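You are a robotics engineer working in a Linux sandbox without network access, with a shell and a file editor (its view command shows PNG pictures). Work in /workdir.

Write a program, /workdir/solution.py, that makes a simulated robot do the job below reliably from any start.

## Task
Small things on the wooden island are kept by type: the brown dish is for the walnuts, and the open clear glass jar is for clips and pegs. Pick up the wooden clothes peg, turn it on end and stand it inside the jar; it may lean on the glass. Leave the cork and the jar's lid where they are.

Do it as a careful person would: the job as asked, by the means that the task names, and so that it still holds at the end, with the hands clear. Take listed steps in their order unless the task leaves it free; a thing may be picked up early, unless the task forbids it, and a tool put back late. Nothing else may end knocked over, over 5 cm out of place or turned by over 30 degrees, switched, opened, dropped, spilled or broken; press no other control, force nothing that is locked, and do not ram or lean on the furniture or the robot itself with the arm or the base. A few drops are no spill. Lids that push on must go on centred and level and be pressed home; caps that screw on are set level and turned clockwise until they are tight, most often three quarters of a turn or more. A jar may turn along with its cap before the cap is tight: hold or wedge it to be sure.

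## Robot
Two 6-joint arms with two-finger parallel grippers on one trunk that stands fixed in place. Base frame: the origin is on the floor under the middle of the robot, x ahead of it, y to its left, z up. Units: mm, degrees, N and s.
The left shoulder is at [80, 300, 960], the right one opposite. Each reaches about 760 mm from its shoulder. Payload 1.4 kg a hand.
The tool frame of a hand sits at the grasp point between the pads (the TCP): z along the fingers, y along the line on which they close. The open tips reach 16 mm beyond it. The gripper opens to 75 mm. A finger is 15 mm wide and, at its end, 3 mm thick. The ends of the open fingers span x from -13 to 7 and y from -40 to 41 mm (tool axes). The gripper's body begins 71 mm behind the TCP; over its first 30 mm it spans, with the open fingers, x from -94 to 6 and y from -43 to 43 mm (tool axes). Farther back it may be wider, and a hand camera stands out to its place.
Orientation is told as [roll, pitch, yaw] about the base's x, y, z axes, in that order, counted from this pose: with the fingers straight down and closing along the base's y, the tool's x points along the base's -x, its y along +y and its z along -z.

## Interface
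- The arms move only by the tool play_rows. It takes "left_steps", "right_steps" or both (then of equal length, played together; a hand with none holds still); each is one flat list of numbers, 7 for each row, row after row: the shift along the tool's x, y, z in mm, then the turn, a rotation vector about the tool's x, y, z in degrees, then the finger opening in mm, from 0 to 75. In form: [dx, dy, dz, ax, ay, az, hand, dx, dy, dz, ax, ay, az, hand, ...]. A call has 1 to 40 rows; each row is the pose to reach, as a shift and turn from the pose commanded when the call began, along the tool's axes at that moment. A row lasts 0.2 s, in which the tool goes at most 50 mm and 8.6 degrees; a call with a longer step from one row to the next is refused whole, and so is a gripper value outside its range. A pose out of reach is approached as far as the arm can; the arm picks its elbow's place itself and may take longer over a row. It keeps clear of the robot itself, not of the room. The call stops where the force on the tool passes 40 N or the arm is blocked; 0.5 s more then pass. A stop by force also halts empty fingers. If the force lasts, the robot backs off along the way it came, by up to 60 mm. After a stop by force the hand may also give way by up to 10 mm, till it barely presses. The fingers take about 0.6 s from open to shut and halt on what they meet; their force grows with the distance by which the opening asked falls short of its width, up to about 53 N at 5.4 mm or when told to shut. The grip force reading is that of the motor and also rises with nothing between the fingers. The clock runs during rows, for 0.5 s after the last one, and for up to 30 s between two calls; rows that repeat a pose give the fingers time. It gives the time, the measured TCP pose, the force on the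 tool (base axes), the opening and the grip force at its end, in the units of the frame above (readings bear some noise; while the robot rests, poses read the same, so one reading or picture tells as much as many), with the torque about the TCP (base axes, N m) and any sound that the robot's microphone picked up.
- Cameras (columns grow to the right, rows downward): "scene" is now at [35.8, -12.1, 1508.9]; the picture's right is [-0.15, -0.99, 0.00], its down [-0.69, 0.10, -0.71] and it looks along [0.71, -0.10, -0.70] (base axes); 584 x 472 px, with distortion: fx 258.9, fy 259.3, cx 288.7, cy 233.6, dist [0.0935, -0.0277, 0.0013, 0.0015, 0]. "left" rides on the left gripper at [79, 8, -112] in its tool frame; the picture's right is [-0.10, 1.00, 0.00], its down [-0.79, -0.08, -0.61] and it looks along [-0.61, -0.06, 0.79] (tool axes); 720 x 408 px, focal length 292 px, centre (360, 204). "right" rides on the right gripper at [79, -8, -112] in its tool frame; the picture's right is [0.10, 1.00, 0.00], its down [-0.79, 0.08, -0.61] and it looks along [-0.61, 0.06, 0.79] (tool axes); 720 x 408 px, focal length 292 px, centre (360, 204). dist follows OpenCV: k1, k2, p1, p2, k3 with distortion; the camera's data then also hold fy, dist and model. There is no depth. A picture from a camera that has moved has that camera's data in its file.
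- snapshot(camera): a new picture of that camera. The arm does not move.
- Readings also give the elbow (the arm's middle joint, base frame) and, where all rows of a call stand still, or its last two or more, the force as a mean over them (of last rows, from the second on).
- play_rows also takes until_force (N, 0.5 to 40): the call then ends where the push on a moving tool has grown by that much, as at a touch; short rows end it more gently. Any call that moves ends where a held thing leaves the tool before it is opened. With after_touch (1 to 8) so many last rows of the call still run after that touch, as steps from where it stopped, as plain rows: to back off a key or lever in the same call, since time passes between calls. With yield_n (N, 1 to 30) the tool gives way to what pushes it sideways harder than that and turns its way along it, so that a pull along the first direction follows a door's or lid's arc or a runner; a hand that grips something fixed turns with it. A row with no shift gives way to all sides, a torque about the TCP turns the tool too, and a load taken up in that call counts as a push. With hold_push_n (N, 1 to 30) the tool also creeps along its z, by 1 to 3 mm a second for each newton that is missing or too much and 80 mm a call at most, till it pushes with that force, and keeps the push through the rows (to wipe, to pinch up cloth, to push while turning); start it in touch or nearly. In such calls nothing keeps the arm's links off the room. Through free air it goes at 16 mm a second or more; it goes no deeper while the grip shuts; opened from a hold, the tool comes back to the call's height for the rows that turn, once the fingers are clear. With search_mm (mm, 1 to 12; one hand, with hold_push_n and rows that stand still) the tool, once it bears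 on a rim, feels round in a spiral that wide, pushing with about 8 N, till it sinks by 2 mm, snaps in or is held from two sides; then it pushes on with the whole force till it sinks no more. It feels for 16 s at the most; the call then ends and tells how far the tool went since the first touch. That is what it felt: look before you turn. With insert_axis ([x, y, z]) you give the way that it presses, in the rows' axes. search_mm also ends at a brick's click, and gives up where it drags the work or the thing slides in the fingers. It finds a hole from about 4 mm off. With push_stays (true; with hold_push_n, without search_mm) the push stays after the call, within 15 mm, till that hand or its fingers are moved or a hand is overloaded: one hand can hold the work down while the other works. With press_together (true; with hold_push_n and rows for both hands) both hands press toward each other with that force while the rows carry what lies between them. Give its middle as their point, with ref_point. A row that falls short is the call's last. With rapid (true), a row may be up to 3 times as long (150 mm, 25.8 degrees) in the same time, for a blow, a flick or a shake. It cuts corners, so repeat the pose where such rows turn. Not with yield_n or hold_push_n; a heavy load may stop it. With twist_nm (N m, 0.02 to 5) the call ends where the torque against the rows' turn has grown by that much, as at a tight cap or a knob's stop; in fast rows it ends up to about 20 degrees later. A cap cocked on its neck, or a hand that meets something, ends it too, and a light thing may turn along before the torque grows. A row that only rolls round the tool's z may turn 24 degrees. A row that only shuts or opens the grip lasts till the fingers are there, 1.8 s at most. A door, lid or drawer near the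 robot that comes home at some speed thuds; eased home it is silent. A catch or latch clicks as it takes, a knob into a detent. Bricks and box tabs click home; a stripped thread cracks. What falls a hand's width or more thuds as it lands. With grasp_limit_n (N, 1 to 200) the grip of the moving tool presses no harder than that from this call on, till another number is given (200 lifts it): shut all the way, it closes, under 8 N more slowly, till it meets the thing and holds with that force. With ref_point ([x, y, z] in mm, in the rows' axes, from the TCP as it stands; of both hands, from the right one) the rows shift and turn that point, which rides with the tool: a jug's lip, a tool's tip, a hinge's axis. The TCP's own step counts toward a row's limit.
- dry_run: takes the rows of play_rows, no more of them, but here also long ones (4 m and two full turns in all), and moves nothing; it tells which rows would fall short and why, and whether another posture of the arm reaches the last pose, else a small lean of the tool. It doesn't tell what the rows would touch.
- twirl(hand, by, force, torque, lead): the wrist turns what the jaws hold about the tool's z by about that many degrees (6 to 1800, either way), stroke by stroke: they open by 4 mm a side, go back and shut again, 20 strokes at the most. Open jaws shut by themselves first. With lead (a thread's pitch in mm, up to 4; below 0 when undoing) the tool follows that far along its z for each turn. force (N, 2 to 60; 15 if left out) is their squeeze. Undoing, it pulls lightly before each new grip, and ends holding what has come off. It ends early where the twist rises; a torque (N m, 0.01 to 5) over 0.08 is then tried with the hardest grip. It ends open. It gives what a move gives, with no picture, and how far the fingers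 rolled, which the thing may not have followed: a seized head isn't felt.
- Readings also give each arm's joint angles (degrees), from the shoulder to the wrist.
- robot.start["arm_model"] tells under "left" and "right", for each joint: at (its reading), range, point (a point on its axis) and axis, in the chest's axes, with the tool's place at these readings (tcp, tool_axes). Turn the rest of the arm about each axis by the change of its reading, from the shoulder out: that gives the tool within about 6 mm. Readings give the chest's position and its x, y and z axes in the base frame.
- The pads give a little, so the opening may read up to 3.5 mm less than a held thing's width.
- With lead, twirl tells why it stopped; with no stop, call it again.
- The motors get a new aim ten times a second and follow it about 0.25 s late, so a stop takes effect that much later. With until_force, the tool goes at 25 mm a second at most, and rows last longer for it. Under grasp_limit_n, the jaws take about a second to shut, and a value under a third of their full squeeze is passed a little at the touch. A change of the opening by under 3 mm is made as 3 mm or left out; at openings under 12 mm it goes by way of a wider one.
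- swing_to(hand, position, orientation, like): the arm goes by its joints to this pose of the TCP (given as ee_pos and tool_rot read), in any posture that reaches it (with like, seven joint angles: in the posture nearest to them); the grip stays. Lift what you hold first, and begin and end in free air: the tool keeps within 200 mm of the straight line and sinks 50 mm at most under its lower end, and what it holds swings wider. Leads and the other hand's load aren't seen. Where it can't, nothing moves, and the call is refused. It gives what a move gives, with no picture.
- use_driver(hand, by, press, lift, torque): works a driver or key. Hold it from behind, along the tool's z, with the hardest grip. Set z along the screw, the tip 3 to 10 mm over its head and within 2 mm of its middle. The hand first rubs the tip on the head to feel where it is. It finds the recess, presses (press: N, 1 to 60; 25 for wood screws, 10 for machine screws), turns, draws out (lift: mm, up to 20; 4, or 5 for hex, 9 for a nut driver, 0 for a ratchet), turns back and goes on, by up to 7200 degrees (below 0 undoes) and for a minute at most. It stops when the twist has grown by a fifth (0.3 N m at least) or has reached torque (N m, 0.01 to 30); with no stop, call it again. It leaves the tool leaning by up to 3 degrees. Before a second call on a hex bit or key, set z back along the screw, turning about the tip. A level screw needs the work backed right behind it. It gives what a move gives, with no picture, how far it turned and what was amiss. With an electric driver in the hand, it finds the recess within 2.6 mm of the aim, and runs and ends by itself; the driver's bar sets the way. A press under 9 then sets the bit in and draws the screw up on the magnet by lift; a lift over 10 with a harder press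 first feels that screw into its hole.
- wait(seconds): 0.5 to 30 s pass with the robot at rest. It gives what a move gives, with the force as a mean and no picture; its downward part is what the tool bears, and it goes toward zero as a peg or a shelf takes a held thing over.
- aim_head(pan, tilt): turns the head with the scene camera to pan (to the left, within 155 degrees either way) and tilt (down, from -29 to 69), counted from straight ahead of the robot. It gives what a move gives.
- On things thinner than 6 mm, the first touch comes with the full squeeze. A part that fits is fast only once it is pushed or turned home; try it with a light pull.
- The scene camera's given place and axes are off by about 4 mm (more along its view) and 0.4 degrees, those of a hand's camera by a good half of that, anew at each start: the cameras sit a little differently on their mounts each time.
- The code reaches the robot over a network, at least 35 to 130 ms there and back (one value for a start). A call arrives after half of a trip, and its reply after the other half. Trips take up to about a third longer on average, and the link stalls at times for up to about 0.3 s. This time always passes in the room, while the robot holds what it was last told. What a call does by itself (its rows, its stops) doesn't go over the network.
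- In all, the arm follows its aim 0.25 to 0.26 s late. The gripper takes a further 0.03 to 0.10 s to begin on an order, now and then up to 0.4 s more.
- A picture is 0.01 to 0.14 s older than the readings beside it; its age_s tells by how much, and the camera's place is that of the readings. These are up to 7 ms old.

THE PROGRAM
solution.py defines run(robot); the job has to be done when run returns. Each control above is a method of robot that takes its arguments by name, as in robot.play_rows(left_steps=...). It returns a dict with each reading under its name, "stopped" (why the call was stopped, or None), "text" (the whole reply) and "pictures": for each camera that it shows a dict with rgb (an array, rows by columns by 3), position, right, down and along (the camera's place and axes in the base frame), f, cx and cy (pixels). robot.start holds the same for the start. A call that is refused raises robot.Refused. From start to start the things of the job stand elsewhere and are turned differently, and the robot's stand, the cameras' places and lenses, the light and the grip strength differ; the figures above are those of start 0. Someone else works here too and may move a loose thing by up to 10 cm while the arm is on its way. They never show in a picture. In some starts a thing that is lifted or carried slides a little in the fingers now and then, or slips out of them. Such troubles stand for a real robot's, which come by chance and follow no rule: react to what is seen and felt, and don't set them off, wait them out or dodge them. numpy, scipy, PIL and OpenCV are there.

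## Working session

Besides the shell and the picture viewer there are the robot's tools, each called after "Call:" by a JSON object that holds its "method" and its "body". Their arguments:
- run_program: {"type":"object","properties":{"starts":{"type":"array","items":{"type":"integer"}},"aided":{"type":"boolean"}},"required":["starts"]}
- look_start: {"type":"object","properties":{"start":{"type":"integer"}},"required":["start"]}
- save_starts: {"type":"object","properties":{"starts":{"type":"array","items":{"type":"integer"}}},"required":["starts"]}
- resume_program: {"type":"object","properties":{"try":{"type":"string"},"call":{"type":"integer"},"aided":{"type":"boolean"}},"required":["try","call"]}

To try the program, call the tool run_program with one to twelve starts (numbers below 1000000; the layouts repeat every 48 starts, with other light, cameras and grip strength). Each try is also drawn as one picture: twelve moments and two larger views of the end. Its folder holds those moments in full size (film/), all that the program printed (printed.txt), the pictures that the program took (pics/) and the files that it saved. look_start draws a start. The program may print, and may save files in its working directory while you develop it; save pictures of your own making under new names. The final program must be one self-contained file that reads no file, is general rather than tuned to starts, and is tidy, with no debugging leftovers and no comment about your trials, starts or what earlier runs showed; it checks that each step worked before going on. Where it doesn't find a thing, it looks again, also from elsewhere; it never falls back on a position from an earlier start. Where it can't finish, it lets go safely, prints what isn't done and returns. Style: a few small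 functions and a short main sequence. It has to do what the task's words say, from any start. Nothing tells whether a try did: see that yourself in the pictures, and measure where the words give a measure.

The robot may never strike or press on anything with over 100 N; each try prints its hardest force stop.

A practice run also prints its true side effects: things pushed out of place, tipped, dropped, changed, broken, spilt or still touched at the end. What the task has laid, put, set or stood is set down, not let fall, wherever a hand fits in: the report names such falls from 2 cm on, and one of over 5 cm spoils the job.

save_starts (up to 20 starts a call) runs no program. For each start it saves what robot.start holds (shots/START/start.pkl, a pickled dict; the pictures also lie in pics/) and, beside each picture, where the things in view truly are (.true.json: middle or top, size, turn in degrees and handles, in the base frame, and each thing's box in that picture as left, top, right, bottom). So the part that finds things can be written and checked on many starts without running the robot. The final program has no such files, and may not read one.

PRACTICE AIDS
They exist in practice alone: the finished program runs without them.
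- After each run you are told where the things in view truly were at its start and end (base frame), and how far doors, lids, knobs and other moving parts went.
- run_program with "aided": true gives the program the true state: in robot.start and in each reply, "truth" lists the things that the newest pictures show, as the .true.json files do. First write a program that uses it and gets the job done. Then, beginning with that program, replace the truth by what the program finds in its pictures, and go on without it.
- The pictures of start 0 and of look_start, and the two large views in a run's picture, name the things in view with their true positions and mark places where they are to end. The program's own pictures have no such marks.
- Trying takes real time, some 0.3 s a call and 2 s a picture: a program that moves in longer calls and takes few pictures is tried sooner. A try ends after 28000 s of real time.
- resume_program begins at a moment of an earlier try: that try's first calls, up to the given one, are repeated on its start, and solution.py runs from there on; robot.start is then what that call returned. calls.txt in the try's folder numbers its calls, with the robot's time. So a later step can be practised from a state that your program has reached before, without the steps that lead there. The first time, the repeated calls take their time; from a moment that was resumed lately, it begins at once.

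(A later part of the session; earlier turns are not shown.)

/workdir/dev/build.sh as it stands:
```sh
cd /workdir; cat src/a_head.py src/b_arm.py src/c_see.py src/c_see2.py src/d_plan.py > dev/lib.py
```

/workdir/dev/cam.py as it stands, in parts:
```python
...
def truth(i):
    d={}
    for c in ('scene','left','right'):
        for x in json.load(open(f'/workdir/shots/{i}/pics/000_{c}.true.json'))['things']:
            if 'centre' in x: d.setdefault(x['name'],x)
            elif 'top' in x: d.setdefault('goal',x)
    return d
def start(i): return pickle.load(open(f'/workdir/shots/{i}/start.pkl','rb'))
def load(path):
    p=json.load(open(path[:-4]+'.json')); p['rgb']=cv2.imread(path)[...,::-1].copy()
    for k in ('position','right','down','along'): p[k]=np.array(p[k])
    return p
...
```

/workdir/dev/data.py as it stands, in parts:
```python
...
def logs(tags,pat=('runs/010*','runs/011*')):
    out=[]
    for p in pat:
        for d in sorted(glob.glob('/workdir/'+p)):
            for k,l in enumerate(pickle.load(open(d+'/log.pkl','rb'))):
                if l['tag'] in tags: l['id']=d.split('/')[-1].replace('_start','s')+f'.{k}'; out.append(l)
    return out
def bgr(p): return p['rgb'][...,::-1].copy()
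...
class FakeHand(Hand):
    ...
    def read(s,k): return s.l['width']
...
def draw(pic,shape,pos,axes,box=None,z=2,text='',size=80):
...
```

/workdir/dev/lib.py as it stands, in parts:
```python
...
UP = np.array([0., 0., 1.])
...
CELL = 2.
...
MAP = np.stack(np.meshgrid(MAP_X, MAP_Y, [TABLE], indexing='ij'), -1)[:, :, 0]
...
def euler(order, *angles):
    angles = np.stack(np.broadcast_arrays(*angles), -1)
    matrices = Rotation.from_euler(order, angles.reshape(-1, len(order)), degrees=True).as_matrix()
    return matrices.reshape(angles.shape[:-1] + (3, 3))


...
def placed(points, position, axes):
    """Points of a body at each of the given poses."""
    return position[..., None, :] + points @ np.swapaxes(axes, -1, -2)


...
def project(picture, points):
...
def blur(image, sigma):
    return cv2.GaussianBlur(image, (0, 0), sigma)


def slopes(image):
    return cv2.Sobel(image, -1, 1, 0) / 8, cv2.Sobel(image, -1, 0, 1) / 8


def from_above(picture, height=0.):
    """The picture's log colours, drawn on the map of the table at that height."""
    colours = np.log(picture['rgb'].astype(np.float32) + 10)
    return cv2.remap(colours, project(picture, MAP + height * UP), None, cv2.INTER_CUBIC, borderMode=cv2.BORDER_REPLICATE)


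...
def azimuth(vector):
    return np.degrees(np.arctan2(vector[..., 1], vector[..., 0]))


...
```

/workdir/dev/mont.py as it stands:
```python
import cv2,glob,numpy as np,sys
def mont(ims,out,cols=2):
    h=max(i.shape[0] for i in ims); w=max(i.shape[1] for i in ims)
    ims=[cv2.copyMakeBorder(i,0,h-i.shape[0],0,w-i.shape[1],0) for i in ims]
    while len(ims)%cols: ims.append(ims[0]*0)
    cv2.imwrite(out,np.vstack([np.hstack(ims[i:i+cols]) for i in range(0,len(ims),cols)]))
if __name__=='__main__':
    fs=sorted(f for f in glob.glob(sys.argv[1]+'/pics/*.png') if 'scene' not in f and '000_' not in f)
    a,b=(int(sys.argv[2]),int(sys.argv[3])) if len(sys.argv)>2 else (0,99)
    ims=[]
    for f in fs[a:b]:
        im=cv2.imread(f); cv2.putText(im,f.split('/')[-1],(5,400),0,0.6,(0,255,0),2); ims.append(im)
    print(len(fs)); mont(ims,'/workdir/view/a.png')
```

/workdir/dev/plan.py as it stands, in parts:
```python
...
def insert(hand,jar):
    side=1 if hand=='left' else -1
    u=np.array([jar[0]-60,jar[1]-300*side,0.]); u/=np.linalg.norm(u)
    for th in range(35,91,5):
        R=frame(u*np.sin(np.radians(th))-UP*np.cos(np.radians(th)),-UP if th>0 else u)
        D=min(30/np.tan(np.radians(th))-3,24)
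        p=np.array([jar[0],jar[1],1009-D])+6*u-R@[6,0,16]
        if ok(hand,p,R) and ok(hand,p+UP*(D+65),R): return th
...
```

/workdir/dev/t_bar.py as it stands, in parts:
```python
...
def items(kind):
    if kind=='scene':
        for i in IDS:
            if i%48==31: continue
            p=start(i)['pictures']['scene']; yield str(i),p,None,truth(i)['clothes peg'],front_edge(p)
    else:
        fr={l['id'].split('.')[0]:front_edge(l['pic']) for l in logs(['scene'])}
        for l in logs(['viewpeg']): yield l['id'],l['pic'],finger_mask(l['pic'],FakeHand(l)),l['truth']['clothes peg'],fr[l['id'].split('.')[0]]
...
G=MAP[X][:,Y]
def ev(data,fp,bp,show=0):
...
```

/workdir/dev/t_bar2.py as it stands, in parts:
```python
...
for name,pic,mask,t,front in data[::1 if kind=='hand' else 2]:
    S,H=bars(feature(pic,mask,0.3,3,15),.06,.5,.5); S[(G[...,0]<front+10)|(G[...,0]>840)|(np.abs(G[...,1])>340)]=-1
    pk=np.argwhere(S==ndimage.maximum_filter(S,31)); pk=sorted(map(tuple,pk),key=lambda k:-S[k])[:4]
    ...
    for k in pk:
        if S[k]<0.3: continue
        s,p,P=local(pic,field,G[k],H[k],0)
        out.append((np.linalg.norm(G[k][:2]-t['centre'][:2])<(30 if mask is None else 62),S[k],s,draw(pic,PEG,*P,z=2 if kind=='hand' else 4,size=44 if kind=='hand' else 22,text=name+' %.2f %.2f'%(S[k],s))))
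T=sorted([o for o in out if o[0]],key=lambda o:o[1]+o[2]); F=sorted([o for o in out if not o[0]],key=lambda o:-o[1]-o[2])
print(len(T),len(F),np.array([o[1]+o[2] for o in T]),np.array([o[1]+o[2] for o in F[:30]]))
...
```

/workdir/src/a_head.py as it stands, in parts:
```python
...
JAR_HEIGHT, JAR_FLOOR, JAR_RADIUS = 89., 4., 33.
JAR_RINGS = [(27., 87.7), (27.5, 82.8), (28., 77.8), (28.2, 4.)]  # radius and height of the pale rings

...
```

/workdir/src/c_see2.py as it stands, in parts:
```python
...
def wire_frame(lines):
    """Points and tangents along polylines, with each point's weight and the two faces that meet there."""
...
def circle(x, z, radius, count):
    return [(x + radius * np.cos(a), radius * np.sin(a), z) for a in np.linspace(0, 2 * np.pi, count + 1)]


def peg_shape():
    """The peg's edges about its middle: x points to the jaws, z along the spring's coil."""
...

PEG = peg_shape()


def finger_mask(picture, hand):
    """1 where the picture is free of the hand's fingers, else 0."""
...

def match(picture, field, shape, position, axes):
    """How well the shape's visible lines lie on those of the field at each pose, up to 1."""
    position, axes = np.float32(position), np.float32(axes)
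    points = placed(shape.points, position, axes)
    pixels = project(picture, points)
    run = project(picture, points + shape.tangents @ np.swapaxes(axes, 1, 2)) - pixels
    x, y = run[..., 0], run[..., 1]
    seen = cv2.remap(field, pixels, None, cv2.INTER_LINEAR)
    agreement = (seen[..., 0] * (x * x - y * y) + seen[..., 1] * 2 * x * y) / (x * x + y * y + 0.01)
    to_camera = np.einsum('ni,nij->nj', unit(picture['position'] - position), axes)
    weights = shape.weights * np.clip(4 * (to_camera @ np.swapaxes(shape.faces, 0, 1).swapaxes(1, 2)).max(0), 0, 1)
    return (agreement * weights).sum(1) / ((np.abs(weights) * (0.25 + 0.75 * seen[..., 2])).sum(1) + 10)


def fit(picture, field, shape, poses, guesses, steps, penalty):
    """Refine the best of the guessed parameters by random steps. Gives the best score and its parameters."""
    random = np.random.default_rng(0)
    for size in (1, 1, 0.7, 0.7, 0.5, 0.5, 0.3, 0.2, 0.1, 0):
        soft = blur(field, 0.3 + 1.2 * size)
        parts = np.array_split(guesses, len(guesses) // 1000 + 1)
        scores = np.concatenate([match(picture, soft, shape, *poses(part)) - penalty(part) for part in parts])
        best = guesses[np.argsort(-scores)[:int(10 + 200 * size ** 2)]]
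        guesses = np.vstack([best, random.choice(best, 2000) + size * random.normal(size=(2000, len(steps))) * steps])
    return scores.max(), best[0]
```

View /workdir/view/a.png

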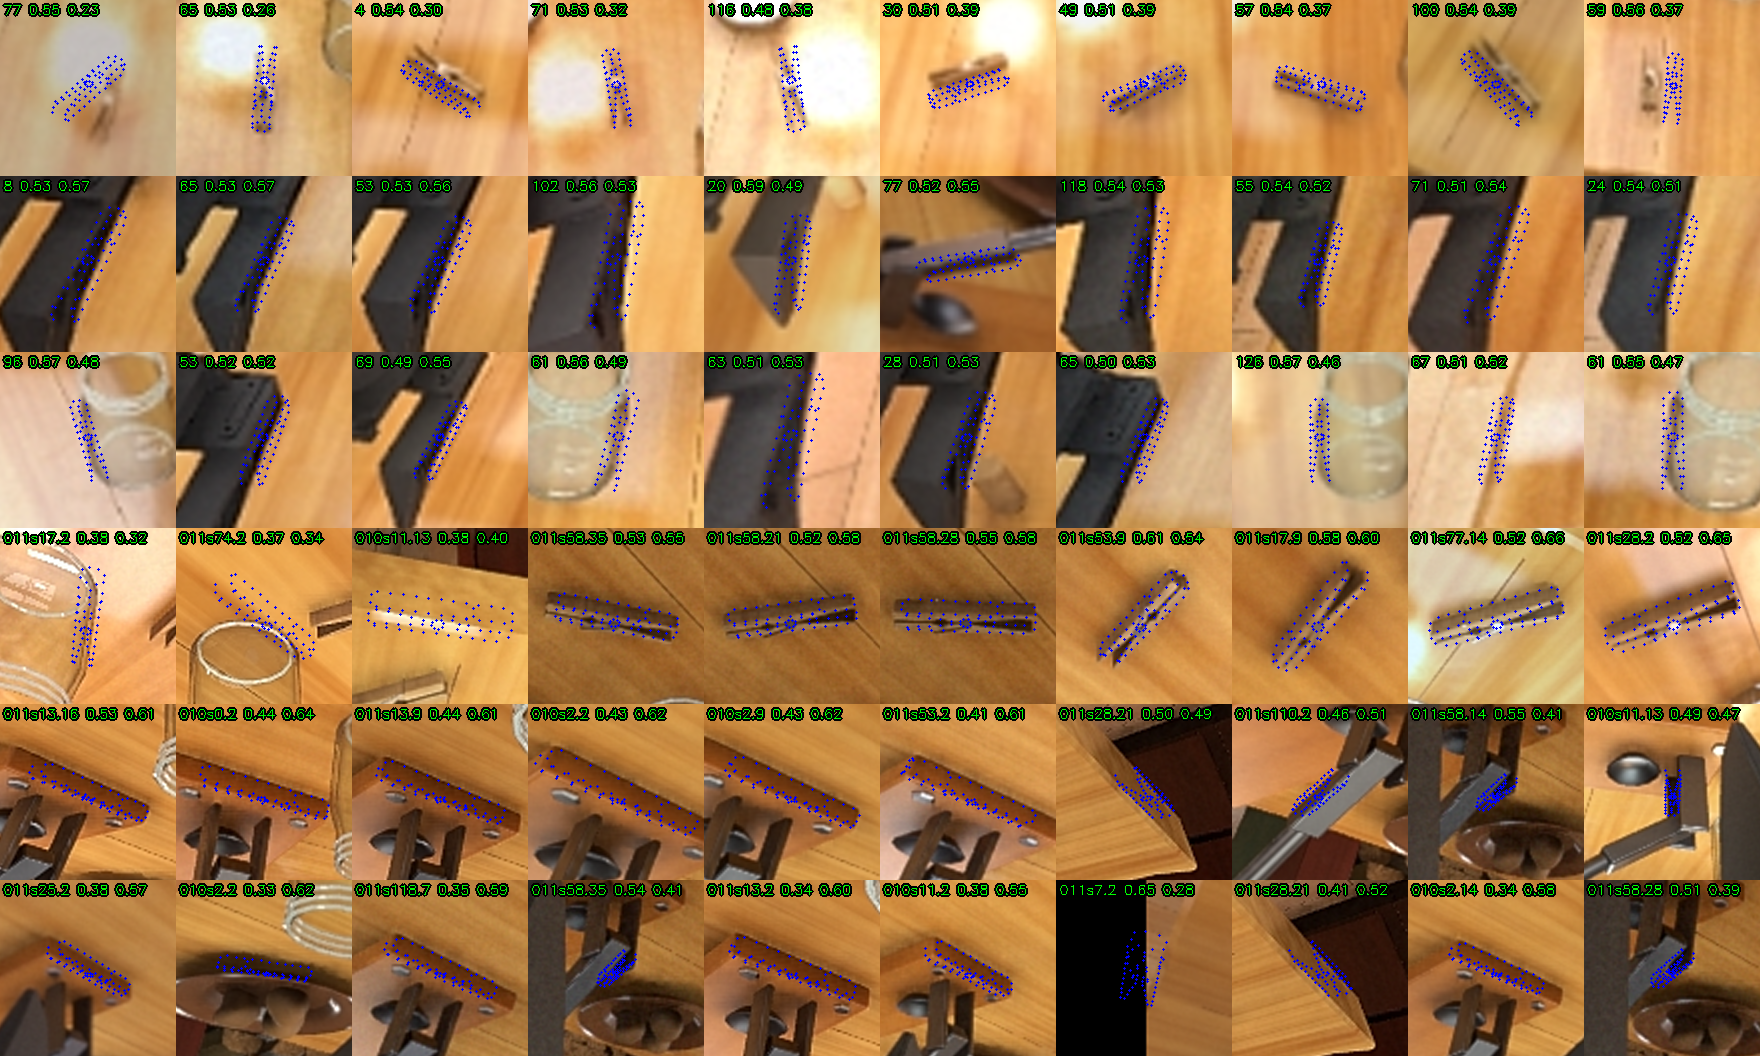

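```bash
cd /workdir; cat > dev/t_bar3.py <<'EOF'
from t_bar import *
import t_bar
def feature(pic,mask,wd,wg,ws,s0,wc):
    L=from_above(pic,5)[X][:,Y]; g=L@np.float32([.5,.35,.15])
    dark=cv2.morphologyEx(blur(g,0.7),cv2.MORPH_BLACKHAT,cv2.getStructuringElement(cv2.MORPH_ELLIPSE,(15,15)))
    busy=np.abs(blur(g,0.7)-blur(g,2))
    f=blur(wd*dark+wg*busy,2)
    free=np.ones_like(g) if mask is None else cv2.remap(mask,project(pic,MAP+5*UP),None,cv2.INTER_NEAREST)[X][:,Y]
    sel=(free>0)&(G[...,0]>450)&(G[...,0]<750)&(np.abs(G[...,1])<250)
    med=np.median(g[sel])
    o=f+ws*np.maximum(med-s0-blur(g,2),0)+wc*blur(np.hypot(*slopes(blur(g,2))),1)
    o[free==0]=1
    return f,o
def bars(fo,c,a,b,w=20,e=54):
    f,o_=fo
    IN=[(x,0) for x in (-26,-13,0,13,26)]; OUT=[(x,y) for x in (-40,-20,0,20,40) for y in (-w,w)]+[(-e,0),(e,0)]
    out=[]
    for h in range(0,180,6):
        R=euler('Z',h)[:2,:2].T/CELL
        A=np.stack([np.roll(f,-s,(0,1)) for s in np.int32(np.round(IN@R))]); B=np.stack([np.roll(o_,-s,(0,1)) for s in np.int32(np.round(OUT@R))])
        i=a*A.min(0)+(1-a)*A.mean(0); o=b*B.max(0)+(1-b)*B.mean(0)
        out.append((i-o)/(i+o+c))
    out=np.array(out); return out.max(0),out.argmax(0)*6
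t_bar.feature=feature; t_bar.bars=bars
if __name__=='__main__':
    data=list(items(sys.argv[1]))
    for fp,bp in eval(sys.argv[2]): ev(data,fp,bp,int(sys.argv[3]))
EOF
P="[((.3,3,1,.4,0),(.06,.5,.5,22)),((.3,3,1,.4,0),(.06,.5,.5,28,58)),((.3,3,1,.4,2),(.06,.5,.5,28,58)),((0,3,1,.4,0),(.06,.5,.5,24)),((0,3,1,.4,0),(.06,.5,1,24)),((1,3,1,.4,0),(.1,.5,.5,26)),((0,3,1,.4,0),(.06,1,.3,26))]"
(python dev/t_bar3.py scene "$P" 0 > /tmp/a.txt & python dev/t_bar3.py hand "$P" 0 > /tmp/b.txt; wait); cat /tmp/a.txt; echo; cat /tmp/b.txt
```

```text
(0.3, 3, 1, 0.4, 0) (0.06, 0.5, 0.5, 22) true min/10%/med 0.31 0.52 0.63  false med/max 0.53 0.66  rank>0: 17 max 3 [7.73 6.01 6.04]
(0.3, 3, 1, 0.4, 0) (0.06, 0.5, 0.5, 28, 58) true min/10%/med 0.38 0.53 0.67  false med/max 0.60 0.75  rank>0: 22 max 3 [8.02 6.   8.7 ]
(0.3, 3, 1, 0.4, 2) (0.06, 0.5, 0.5, 28, 58) true min/10%/med 0.26 0.42 0.57  false med/max 0.47 0.65  rank>0: 23 max 8 [7.22 5.92 7.23]
(0, 3, 1, 0.4, 0) (0.06, 0.5, 0.5, 24) true min/10%/med 0.33 0.49 0.62  false med/max 0.56 0.66  rank>0: 24 max 4 [7.85 6.91 6.34]
(0, 3, 1, 0.4, 0) (0.06, 0.5, 1, 24) true min/10%/med 0.25 0.44 0.58  false med/max 0.50 0.61  rank>0: 24 max 4 [7.59 6.79 6.49]
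(1, 3, 1, 0.4, 0) (0.1, 0.5, 0.5, 26) true min/10%/med 0.36 0.54 0.66  false med/max 0.60 0.76  rank>0: 27 max 4 [7.23 5.92 8.14]
(0, 3, 1, 0.4, 0) (0.06, 1, 0.3, 26) true min/10%/med 0.15 0.45 0.60  false med/max 0.58 0.69  rank>0: 32 max 8 [8.25 6.85 6.5 ]

(0.3, 3, 1, 0.4, 0) (0.06, 0.5, 0.5, 22) true min/10%/med 0.55 0.57 0.66  false med/max 0.38 0.55  rank>0: 0 max 0 [17.05 12.32  6.37]
(0.3, 3, 1, 0.4, 0) (0.06, 0.5, 0.5, 28, 58) true min/10%/med 0.57 0.64 0.72  false med/max 0.47 0.65  rank>0: 0 max 0 [17.98 13.32  8.  ]
(0.3, 3, 1, 0.4, 2) (0.06, 0.5, 0.5, 28, 58) true min/10%/med 0.43 0.53 0.63  false med/max 0.34 0.59  rank>0: 1 max 1 [17.36 12.69  7.16]
(0, 3, 1, 0.4, 0) (0.06, 0.5, 0.5, 24) true min/10%/med 0.53 0.60 0.69  false med/max 0.39 0.56  rank>0: 0 max 0 [17.37 13.26  6.13]
(0, 3, 1, 0.4, 0) (0.06, 0.5, 1, 24) true min/10%/med 0.44 0.55 0.66  false med/max 0.31 0.48  rank>0: 0 max 0 [17.36 12.91  6.35]
(1, 3, 1, 0.4, 0) (0.1, 0.5, 0.5, 26) true min/10%/med 0.51 0.60 0.69  false med/max 0.51 0.62  rank>0: 0 max 0 [17.61 13.08  9.28]
(0, 3, 1, 0.4, 0) (0.06, 1, 0.3, 26) true min/10%/med 0.53 0.58 0.68  false med/max 0.42 0.57  rank>0: 0 max 0 [16.96 13.2   6.7 ]
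```

```bash
cd /workdir; sed -i 's/^from t_bar import \*/from t_bar3 import */; s/feature(pic,mask,0.3,3,15),.06,.5,.5)/feature(pic,mask,0.3,3,1,.4,0),.06,.5,.5,22)/; s/if S\[k\]<0.3/if S[k]<0.25/; s/key=lambda o:-o\[1\]-o\[2\]/key=lambda o:-o[1]-o[2]*(kind=="hand")/' dev/t_bar2.py
(python dev/t_bar2.py scene > /tmp/a.txt & python dev/t_bar2.py hand > /tmp/b.txt; wait); cat /tmp/b.txt; python -c "
import cv2,numpy as np
cv2.imwrite('view/a.png',np.vstack([cv2.imread('view/scene.png')[176:],cv2.imread('view/hand.png')[176:]]))"
```

```text
40 109 [0.73 1.11 1.16 1.17 1.17 1.18 1.19 1.21 1.22 1.22 1.23 1.23 1.24 1.24 1.24 1.25 1.25 1.25 1.25 1.26 1.26 1.26 1.28 1.28 1.29 1.29 1.29 1.29 1.29 1.3  1.33 1.34 1.34
 1.34 1.36 1.36 1.36 1.37 1.37 1.4 ] [1.06 0.97 0.94 0.93 0.92 0.9  0.89 0.88 0.88 0.88 0.84 0.82 0.81 0.8  0.8  0.8  0.8  0.79 0.79 0.79 0.79 0.78 0.78 0.78 0.78 0.77 0.77 0.77 0.76 0.76]
```

View /workdir/view/a.png

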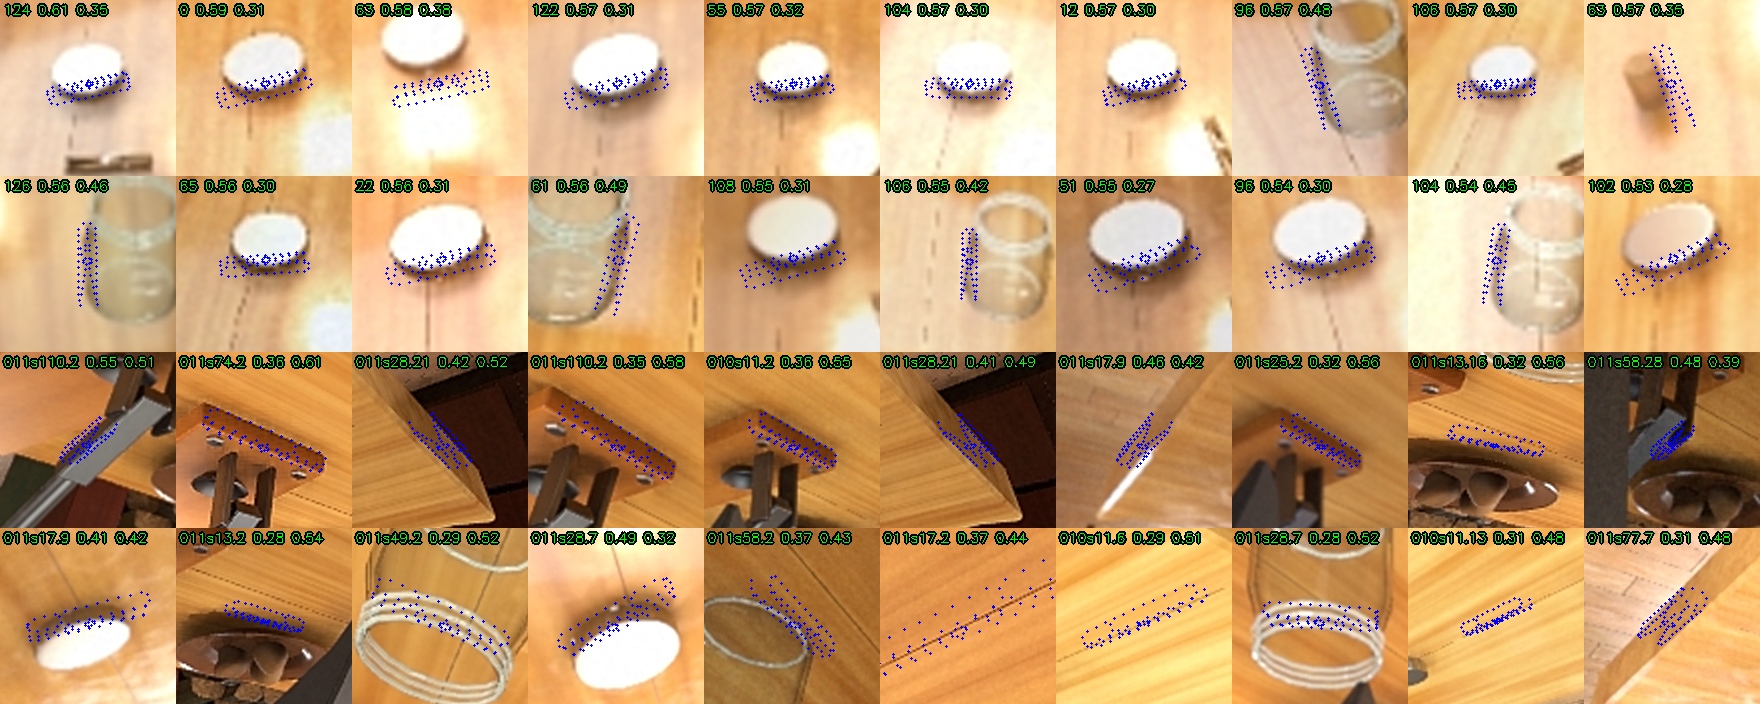

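```bash
cd /workdir; python - <<'EOF'
s=open('src/c_see2.py').read()
s=s.replace('''PEG = peg_shape()
''','''def jar_shape():
    """The jar's pale rings and its dark walls about the middle of its mouth, seen from along x."""
    around = (0, 0, 1), (0, 0, -1)
    rings = [(circle(0, height - JAR_HEIGHT, radius, 32), weight, *around) for radius, height, weight in JAR_RINGS]
    walls = [([(0, y, -25), (0, y, -82)], -1.5, (1, 0, 0), (-1, 0, 0)) for y in (-32, 32)]
    return wire_frame(rings + walls)


PEG, JAR = peg_shape(), jar_shape()
''')
s=s.replace('''def match(''','''def ridge_field(picture, distance):
    """The same for pale lines as thick as the jar's rings are at that distance."""
    sigma = max(0.9, 0.9 * picture['f'] / distance)
    blue = blur(picture['rgb'][..., 2].astype(np.float32), sigma)
    xx, xy, yy = (cv2.Sobel(blue, -1, *orders) * sigma ** 2 / 4 for orders in ((2, 0), (1, 1), (0, 2)))
    strength = np.hypot(xx - yy, 2 * xy) + 3
    return np.dstack([xx - yy, 2 * xy, strength]) / strength[..., None]


def match(''')
open('src/c_see2.py','w').write(s)
s=open('src/a_head.py').read()
s=s.replace("JAR_RINGS = [(27., 87.7), (27.5, 82.8), (28., 77.8), (28.2, 4.)]  # radius and height of the pale rings","JAR_RINGS = [(27., 87.7, 1), (27.5, 82.8, 0.5), (28., 77.8, 0.7), (28.2, 4., 1)]  # pale rings: radius, height, weight")
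open('src/a_head.py','w').write(s)
EOF
sh dev/build.sh
cat > dev/t_jar.py <<'EOF'
from data import *
from cam import start,truth
import time
IDS=[*range(32),*range(48,80),*range(96,128)]
def jfit(pic,field,mean,sp,n,uniform=False):
    rng=np.random.default_rng(1); mean=np.r_[mean,0,0]; sp=np.array(sp,float)
    g=mean+sp*(rng.uniform(-1.5,1.5,size=(n,5)) if uniform else rng.normal(size=(n,5)))
    def poses(p): return p[:,:3],euler('XYZ',p[:,3],p[:,4],azimuth(pic['position']-p[:,:3]))
    def pen(p): return 0.004*(((p-mean)/sp)**2).sum(1)
    s,p=fit(pic,field,JAR,poses,g,np.minimum([2,2,2,1.5,1.5],sp),pen)
    return s,p,[a[0] for a in poses(p[None])]
def blank(pic,field,P,k=1.3):
    f2=field.copy(); cv2.fillConvexPoly(f2,cv2.convexHull(np.int32(project(pic,placed(JAR.points*[k,k,1],*P)))),(0,0,1)); return f2
kind=sys.argv[1]; R=[]; ims=[]; names=[]
if kind=='scene':
    for i in IDS:
        pic=start(i)['pictures']['scene']; g=np.r_[truth(i)['goal']['top'][:2],1009]; f=ridge_field(pic,750); t0=time.time()
        a=([590,0,1009],[170,210,.5,.1,.1],30000,True)
        s,p,P=jfit(pic,f,*a); dt=time.time()-t0; s2,p2,P2=jfit(pic,blank(pic,f,P),*a)
        R.append([s,s2,*(p[:3]-g),*p[3:],dt]); names.append(i); ims.append(draw(pic,JAR,*P,z=3,size=32,text=f'{i} {s:.2f} {s2:.2f}'))
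else:
    for l in logs(['viewjar','jar']):
        pic=l['pic']; g=np.r_[l['truth']['goal']['top'][:2],1009]; d=np.linalg.norm(pic['position']-g); t0=time.time()
        f=ridge_field(pic,d)*finger_mask(pic,FakeHand(l))[...,None]
        a=(g,[25,25,15,3,3],40000) if d>190 else (g,[10,10,10,3,3],20000)
        s,p,P=jfit(pic,f,*a); dt=time.time()-t0; s2,p2,P2=jfit(pic,blank(pic,f,P),*a)
        R.append([s,s2,*(p[:3]-g),*p[3:],d]); names.append(l['id']); ims.append(draw(pic,JAR,*P,z=d/190,size=int(96*190/d),text=f'{l["id"]} {s:.2f} {s2:.2f}'))
R=np.array(R); o=np.argsort(R[:,0])
for k in o[:10]: print(names[k],R[k])
print(len(R),np.median(R,0),R.std(0),np.abs(R).max(0)); mont([ims[k] for k in o[:18]],f'/workdir/view/{kind}.png',9)
pickle.dump((names,R),open(f'/tmp/jar_{kind}.pkl','wb'))
EOF
(python dev/t_jar.py scene > /tmp/a.txt & python dev/t_jar.py hand > /tmp/b.txt; wait); cat /tmp/a.txt; echo; cat /tmp/b.txt;  python -c "
import sys; sys.path.insert(0,'dev')
from mont import *
mont([cv2.imread('view/scene.png'),cv2.imread('view/hand.png')],'view/a.png',1)"
```

```text
52 [  0.15   0.15 -62.1   13.86   0.02   0.    -0.01   0.49]
13 [  0.16   0.24 127.96 100.47  -0.05  -0.01   0.01   0.61]
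4 [  0.18   0.19  52.05 115.94  -0.04  -0.02  -0.01   0.62]
62 [   0.19    0.32 -173.26    7.73   -0.01   -0.01   -0.01    0.58]
19 [  0.19   0.43 -67.93 235.24  -0.01  -0.     0.01   0.58]
104 [  0.19   0.37  50.45 188.4   -0.02  -0.01  -0.01   0.54]
31 [   0.2     0.27 -122.2    70.4    -0.03    0.01   -0.      0.68]
5 [   0.2     0.19 -113.39   78.51   -0.05    0.     -0.01    0.6 ]
124 [  0.22   0.18  28.27 132.55  -0.01  -0.02   0.01   0.66]
66 [   0.22    0.19 -151.25    3.27   -0.04    0.01    0.01    0.65]
96 [ 0.46  0.18  2.4   1.19 -0.05 -0.    0.    0.63] [ 0.1   0.04 34.6  37.85  0.07  0.01  0.01  0.07] [  0.57   0.43 173.26 235.24   0.26   0.04   0.03   0.76]

011s25.16 [  0.05   0.05  -2.61  -5.61  14.48  -4.98  -3.15 160.01]
011s77.21 [  0.1    0.09  15.66   0.91   0.32   0.41   0.33 204.48]
011s58.27 [  0.11   0.24  23.02 -23.85  -8.73   3.91  -3.89 300.59]
010s11.20 [  0.12  -0.     7.77   6.83  22.76  -1.16  -4.87 166.83]
011s58.20 [  0.12   0.05  23.08 -23.76  -9.88   3.76  -4.12 302.66]
011s58.34 [  0.13   0.25  22.1  -22.91  -8.13   3.88  -3.93 301.64]
011s25.17 [  0.13   0.08   6.79   4.    23.65   0.84   3.82 133.28]
011s58.13 [  0.14   0.06  25.27 -24.62  -9.94   5.52  -2.14 299.7 ]
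011s53.17 [  0.15   0.05   5.17   6.3   -4.77   0.96   2.08 180.37]
011s74.9 [  0.23   0.08   9.12   0.34 -13.7    3.34   1.64 195.08]
137 [  0.49   0.06  -0.53  -0.48   4.76   0.01   0.11 213.36] [ 0.12  0.04  6.12  6.63  9.15  1.89  2.44 63.48] [  0.62   0.26  27.77  30.75  31.96   7.37   7.21 370.36]
```

View /workdir/view/a.png

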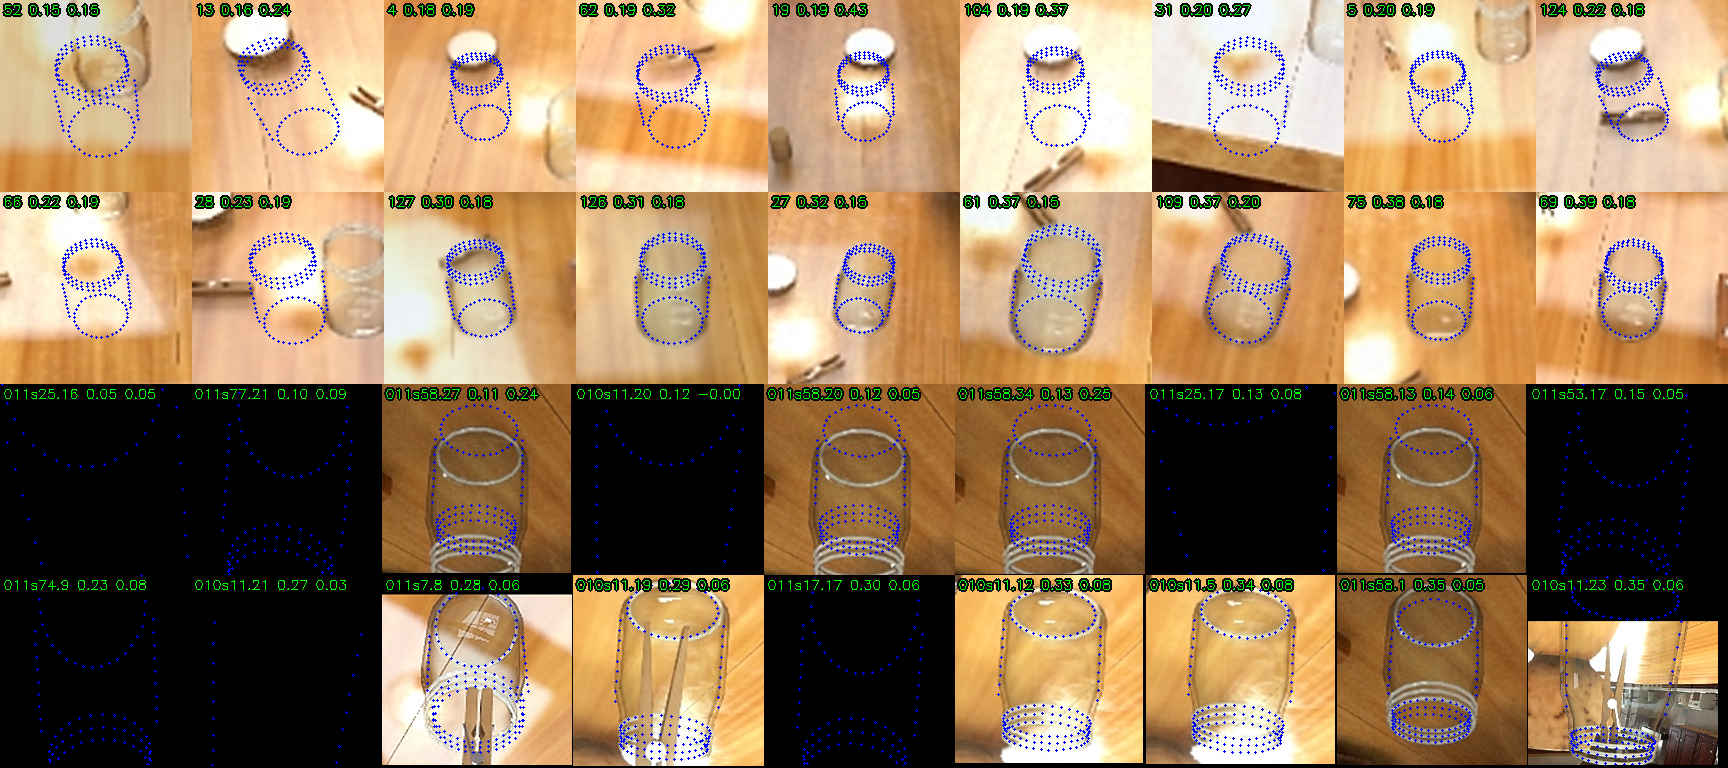

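```bash
cd /workdir; python - <<'EOF'
import sys; sys.path.insert(0,'dev')
from data import *
ims=[]
for run in ('011_start53','011_start77','010_start11','011_start25'):
    for l in logs(['jar'],['runs/'+run])[:7]:
        im=bgr(l['pic'])[:300,230:490].copy(); cv2.putText(im,l['id'],(5,290),0,0.5,(0,255,0),1); ims.append(im)
mont(ims,'view/a.png',7)
EOF
```

```text
(no output)
```

View /workdir/view/a.png

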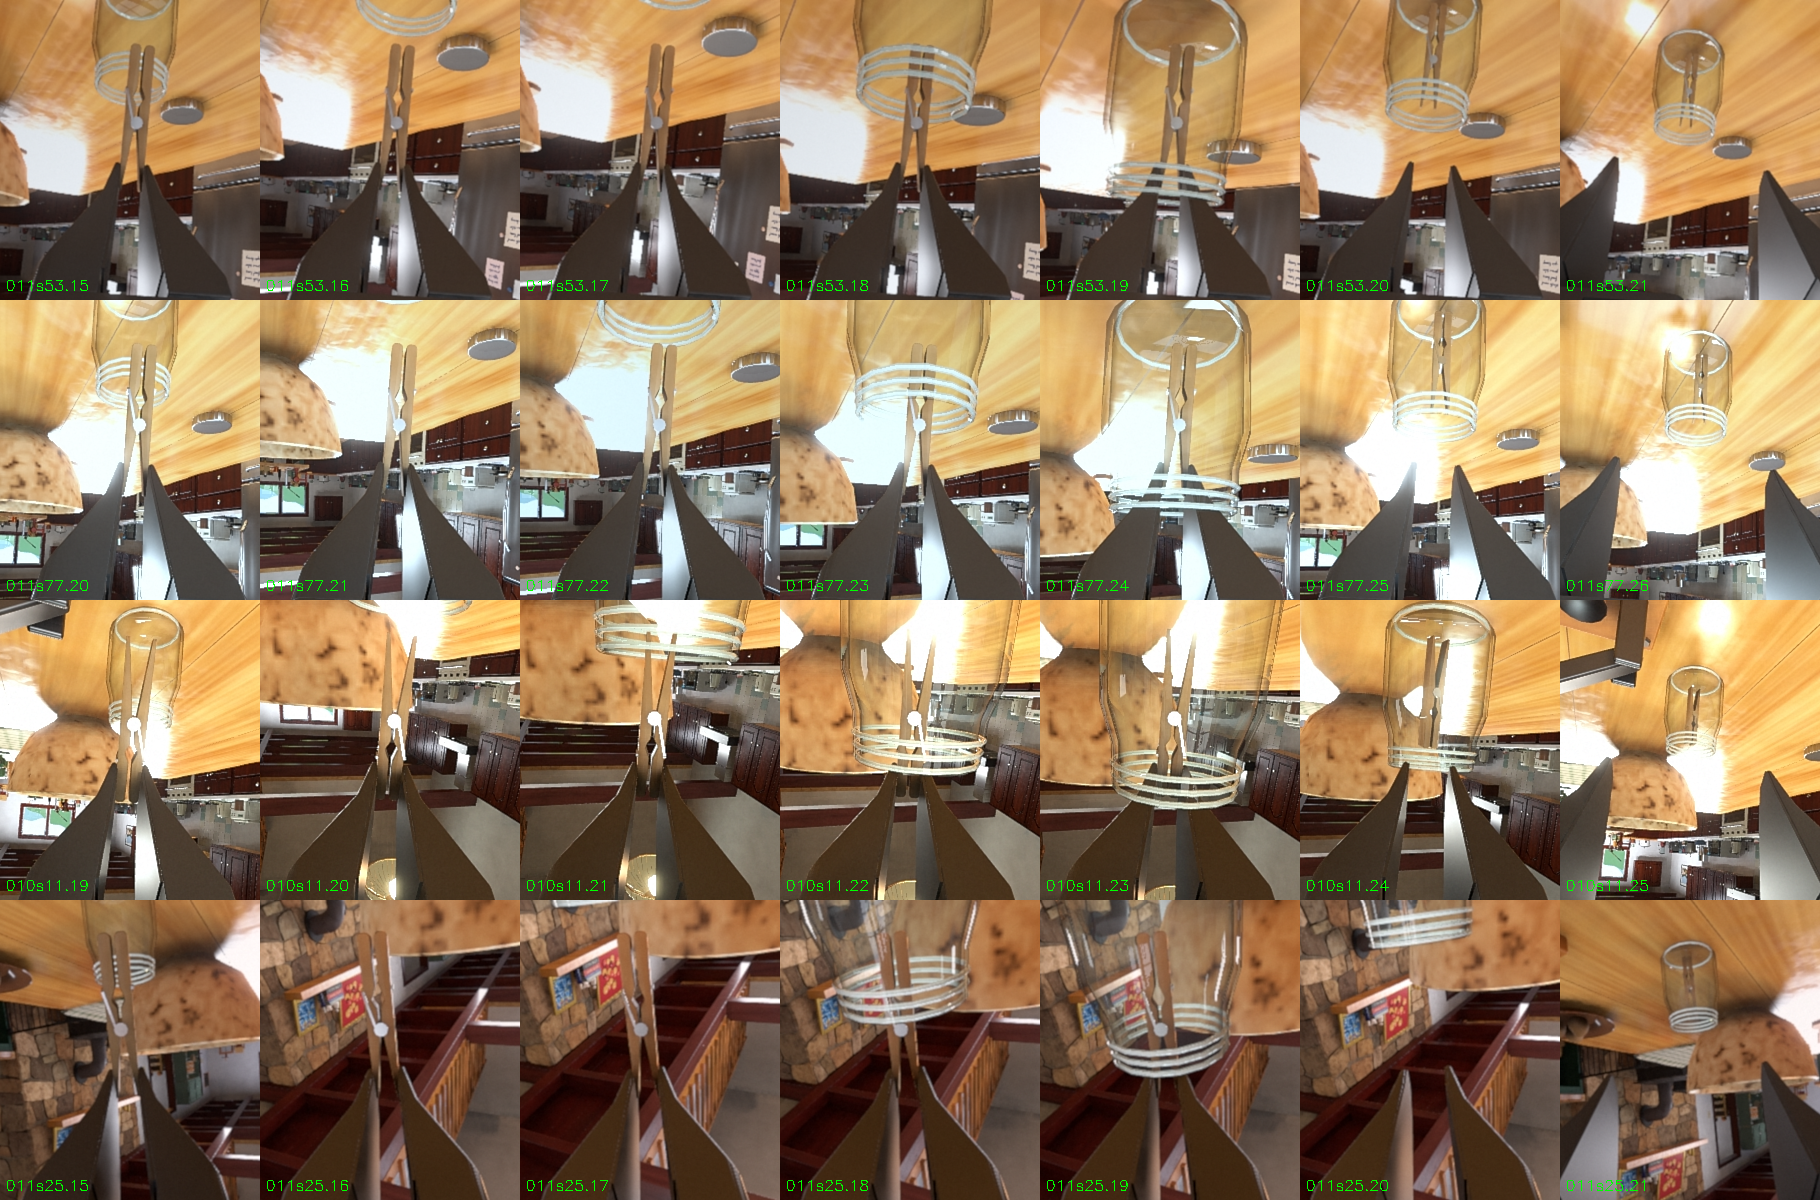

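```bash
cd /workdir; python - <<'EOF'
s=open('src/c_see2.py').read()
s=s.replace('''    strength = np.hypot(xx - yy, 2 * xy) + 3
    return np.dstack([xx - yy, 2 * xy, strength]) / strength[..., None]
''','''    strength = np.hypot(xx - yy, 2 * xy) + 3
    pale = xx + yy < 0
    return np.dstack([(xx - yy) * pale, 2 * xy * pale, strength]) / strength[..., None]
''')
s=s.replace('''    rings = [(circle(0, height - JAR_HEIGHT, radius, 32), weight, *around) for radius, height, weight in JAR_RINGS]
    walls = [([(0, y, -25), (0, y, -82)], -1.5, (1, 0, 0), (-1, 0, 0)) for y in (-32, 32)]
    return wire_frame(rings + walls)
''','''    return wire_frame([(circle(0, height - JAR_HEIGHT, radius, 32), weight, *around) for radius, height, weight in JAR_RINGS])
''')
s=s.replace("around = (0, 0, 1), (0, 0, -1)\n","around = (1, 0, 0), (0, 0, 1)\n")
s=s.replace("soft = blur(field, 0.3 + 1.2 * size)","soft = blur(field, 0.3 + size * softness)")
s=s.replace("def fit(picture, field, shape, poses, guesses, steps, penalty):","def fit(picture, field, shape, poses, guesses, steps, penalty, softness=1.2):")
open('src/c_see2.py','w').write(s)
s=open('dev/t_jar.py').read()
s=s.replace("sp),pen)","sp),pen,0.2 if uniform else 1.2)").replace("for l in logs(['viewjar','jar']):\n","""L=logs(['viewjar'])
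    for d in sorted(glob.glob('/workdir/runs/01[01]*')):
        J=logs(['jar'],[d[9:]])
        if len(J)>=7: L+=[J[k] for k in (-7,-4,-3,-2,-1)]
    for l in L:
""").replace("if d>190 else","if d>215 else")
open('dev/t_jar.py','w').write(s)
EOF
sh dev/build.sh
(python dev/t_jar.py scene > /tmp/a.txt & python dev/t_jar.py hand > /tmp/b.txt; wait); cat /tmp/a.txt; echo; cat /tmp/b.txt;  python -c "
import sys,pickle; sys.path.insert(0,'dev')
from mont import *
np.set_printoptions(precision=0,suppress=True,linewidth=170)
mont([cv2.imread('view/scene.png')[:192],cv2.imread('view/hand.png')],'view/a.png',1)
n,R=pickle.load(open('/tmp/jar_hand.pkl','rb'))
for k in range(39,len(n),5): print(n[k],*[R[k+j,2:5] for j in range(4)],(100*R[k:k+4,0]))
"
```

```text
124 [  0.19   0.16  28.18 133.03   0.01  -0.01   0.01   0.56]
52 [ 0.2   0.18  3.9   7.74 -0.06 -0.   -0.01  0.62]
4 [ 0.24  0.16  6.59 -0.58 -0.05 -0.02  0.    0.61]
13 [ 0.25  0.22  4.87 -5.92  0.13 -0.   -0.01  0.62]
28 [ 0.25  0.22 13.8   3.04 -0.13  0.01 -0.02  0.6 ]
66 [ 0.26  0.2  12.57  7.43 -0.04 -0.   -0.    0.67]
62 [ 0.27  0.18  2.52  3.48  0.03 -0.   -0.03  0.65]
31 [ 0.28  0.19  3.87  6.53  0.07 -0.   -0.01  0.74]
127 [ 0.28  0.15 -3.66 -2.93 -0.05  0.   -0.    0.57]
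5 [ 0.28  0.14 -2.91 10.89 -0.04 -0.01 -0.    0.56]
96 [ 0.45  0.18  2.63  1.08 -0.    0.    0.    0.61] [ 0.09  0.02  6.77 14.19  0.06  0.01  0.01  0.06] [  0.58   0.22  28.18 133.03   0.2    0.04   0.03   0.76]

010s11.19 [  0.27   0.09 -10.06   4.53 -46.98   0.9   -4.03 280.17]
011s7.12 [  0.31   0.2    8.87   3.68   4.98  -2.5    5.64 115.23]
010s11.23 [  0.32   0.16  -2.09   1.44  19.86  -0.1   -3.39 132.23]
011s25.15 [  0.34   0.1   -2.53  -0.02   0.58  -0.62   0.67 302.8 ]
011s53.19 [  0.38   0.22   4.66   1.16  -2.75   0.52   1.61 137.63]
010s0.34 [  0.38   0.18   0.36   0.7    1.21  -1.51   0.88 137.3 ]
011s7.8 [  0.39   0.08  -0.1    0.41   7.09   0.32  -1.06 244.27]
011s49.12 [  0.39   0.15  -6.52  -5.81   7.33   1.17  -2.9  137.09]
011s77.24 [  0.39   0.11  -7.19  -1.96   6.46   0.11  -5.66 137.75]
011s77.23 [  0.39   0.09  -2.54  -2.21   6.3   -2.07  -2.59 146.32]
109 [  0.6    0.06  -1.01  -1.04   5.75   0.11   0.08 248.6 ] [ 0.11  0.04  3.43  4.92 10.55  1.45  2.45 65.59] [  0.72   0.22  14.75  12.66  46.98   3.65   6.9  370.36]
010s0.30 [-3. -4.  3.] [-0. -2.  1.] [0. 1. 1.] [-2. -3.  1.] [49. 57. 38. 59.]
010s11.19 [-10.   5. -47.] [-4.  1. 21.] [-2.  1. 20.] [-9.  0. 24.] [27. 41. 32. 53.]
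010s2.27 [-1. -6. 14.] [-1. -6. 10.] [-2. -1. 10.] [-1. -5. 13.] [55. 63. 53. 67.]
011s110.8 [-2.  4. -0.] [1. 4. 1.] [-1.  3.  0.] [-0.  3. -1.] [53. 49. 40. 50.]
011s118.13 [ 0. -3. 16.] [ 1. -1. 12.] [-1. -1. 11.] [ 1. -2. 15.] [54. 66. 49. 71.]
011s13.22 [-0. -1.  2.] [3. 2. 3.] [5. 2. 2.] [ 2. -0.  2.] [60. 58. 58. 66.]
011s17.15 [-1. -1. -1.] [ 1. -0. -0.] [ 1. -3.  0.] [-0. -0. -1.] [50. 52. 40. 60.]
011s25.15 [-3. -0.  1.] [ 9. -5.  6.] [0. 0. 0.] [ 5. -2.  1.] [34. 43. 45. 58.]
011s28.27 [-1. -4.  6.] [-1. -2.  5.] [-0. -3.  4.] [-1. -3.  6.] [50. 65. 54. 63.]
011s49.8 [-2. -1.  9.] [-2. -3.  6.] [-7. -6.  7.] [-3. -1.  8.] [47. 51. 39. 60.]
011s53.15 [ 1.  0. -4.] [ 5.  3. -4.] [ 5.  1. -3.] [ 3. -1. -4.] [45. 52. 38. 61.]
011s7.8 [-0.  0.  7.] [-4. -1.  6.] [9. 4. 5.] [1. 2. 6.] [39. 58. 31. 63.]
011s74.8 [-1. 11. -7.] [ 1. 10. -8.] [ 5.  8. -6.] [ 1. 10. -7.] [55. 60. 52. 70.]
011s77.20 [-1.  1.  8.] [-3. -2.  6.] [-7. -2.  6.] [-2.  2.  7.] [47. 39. 39. 53.]
```

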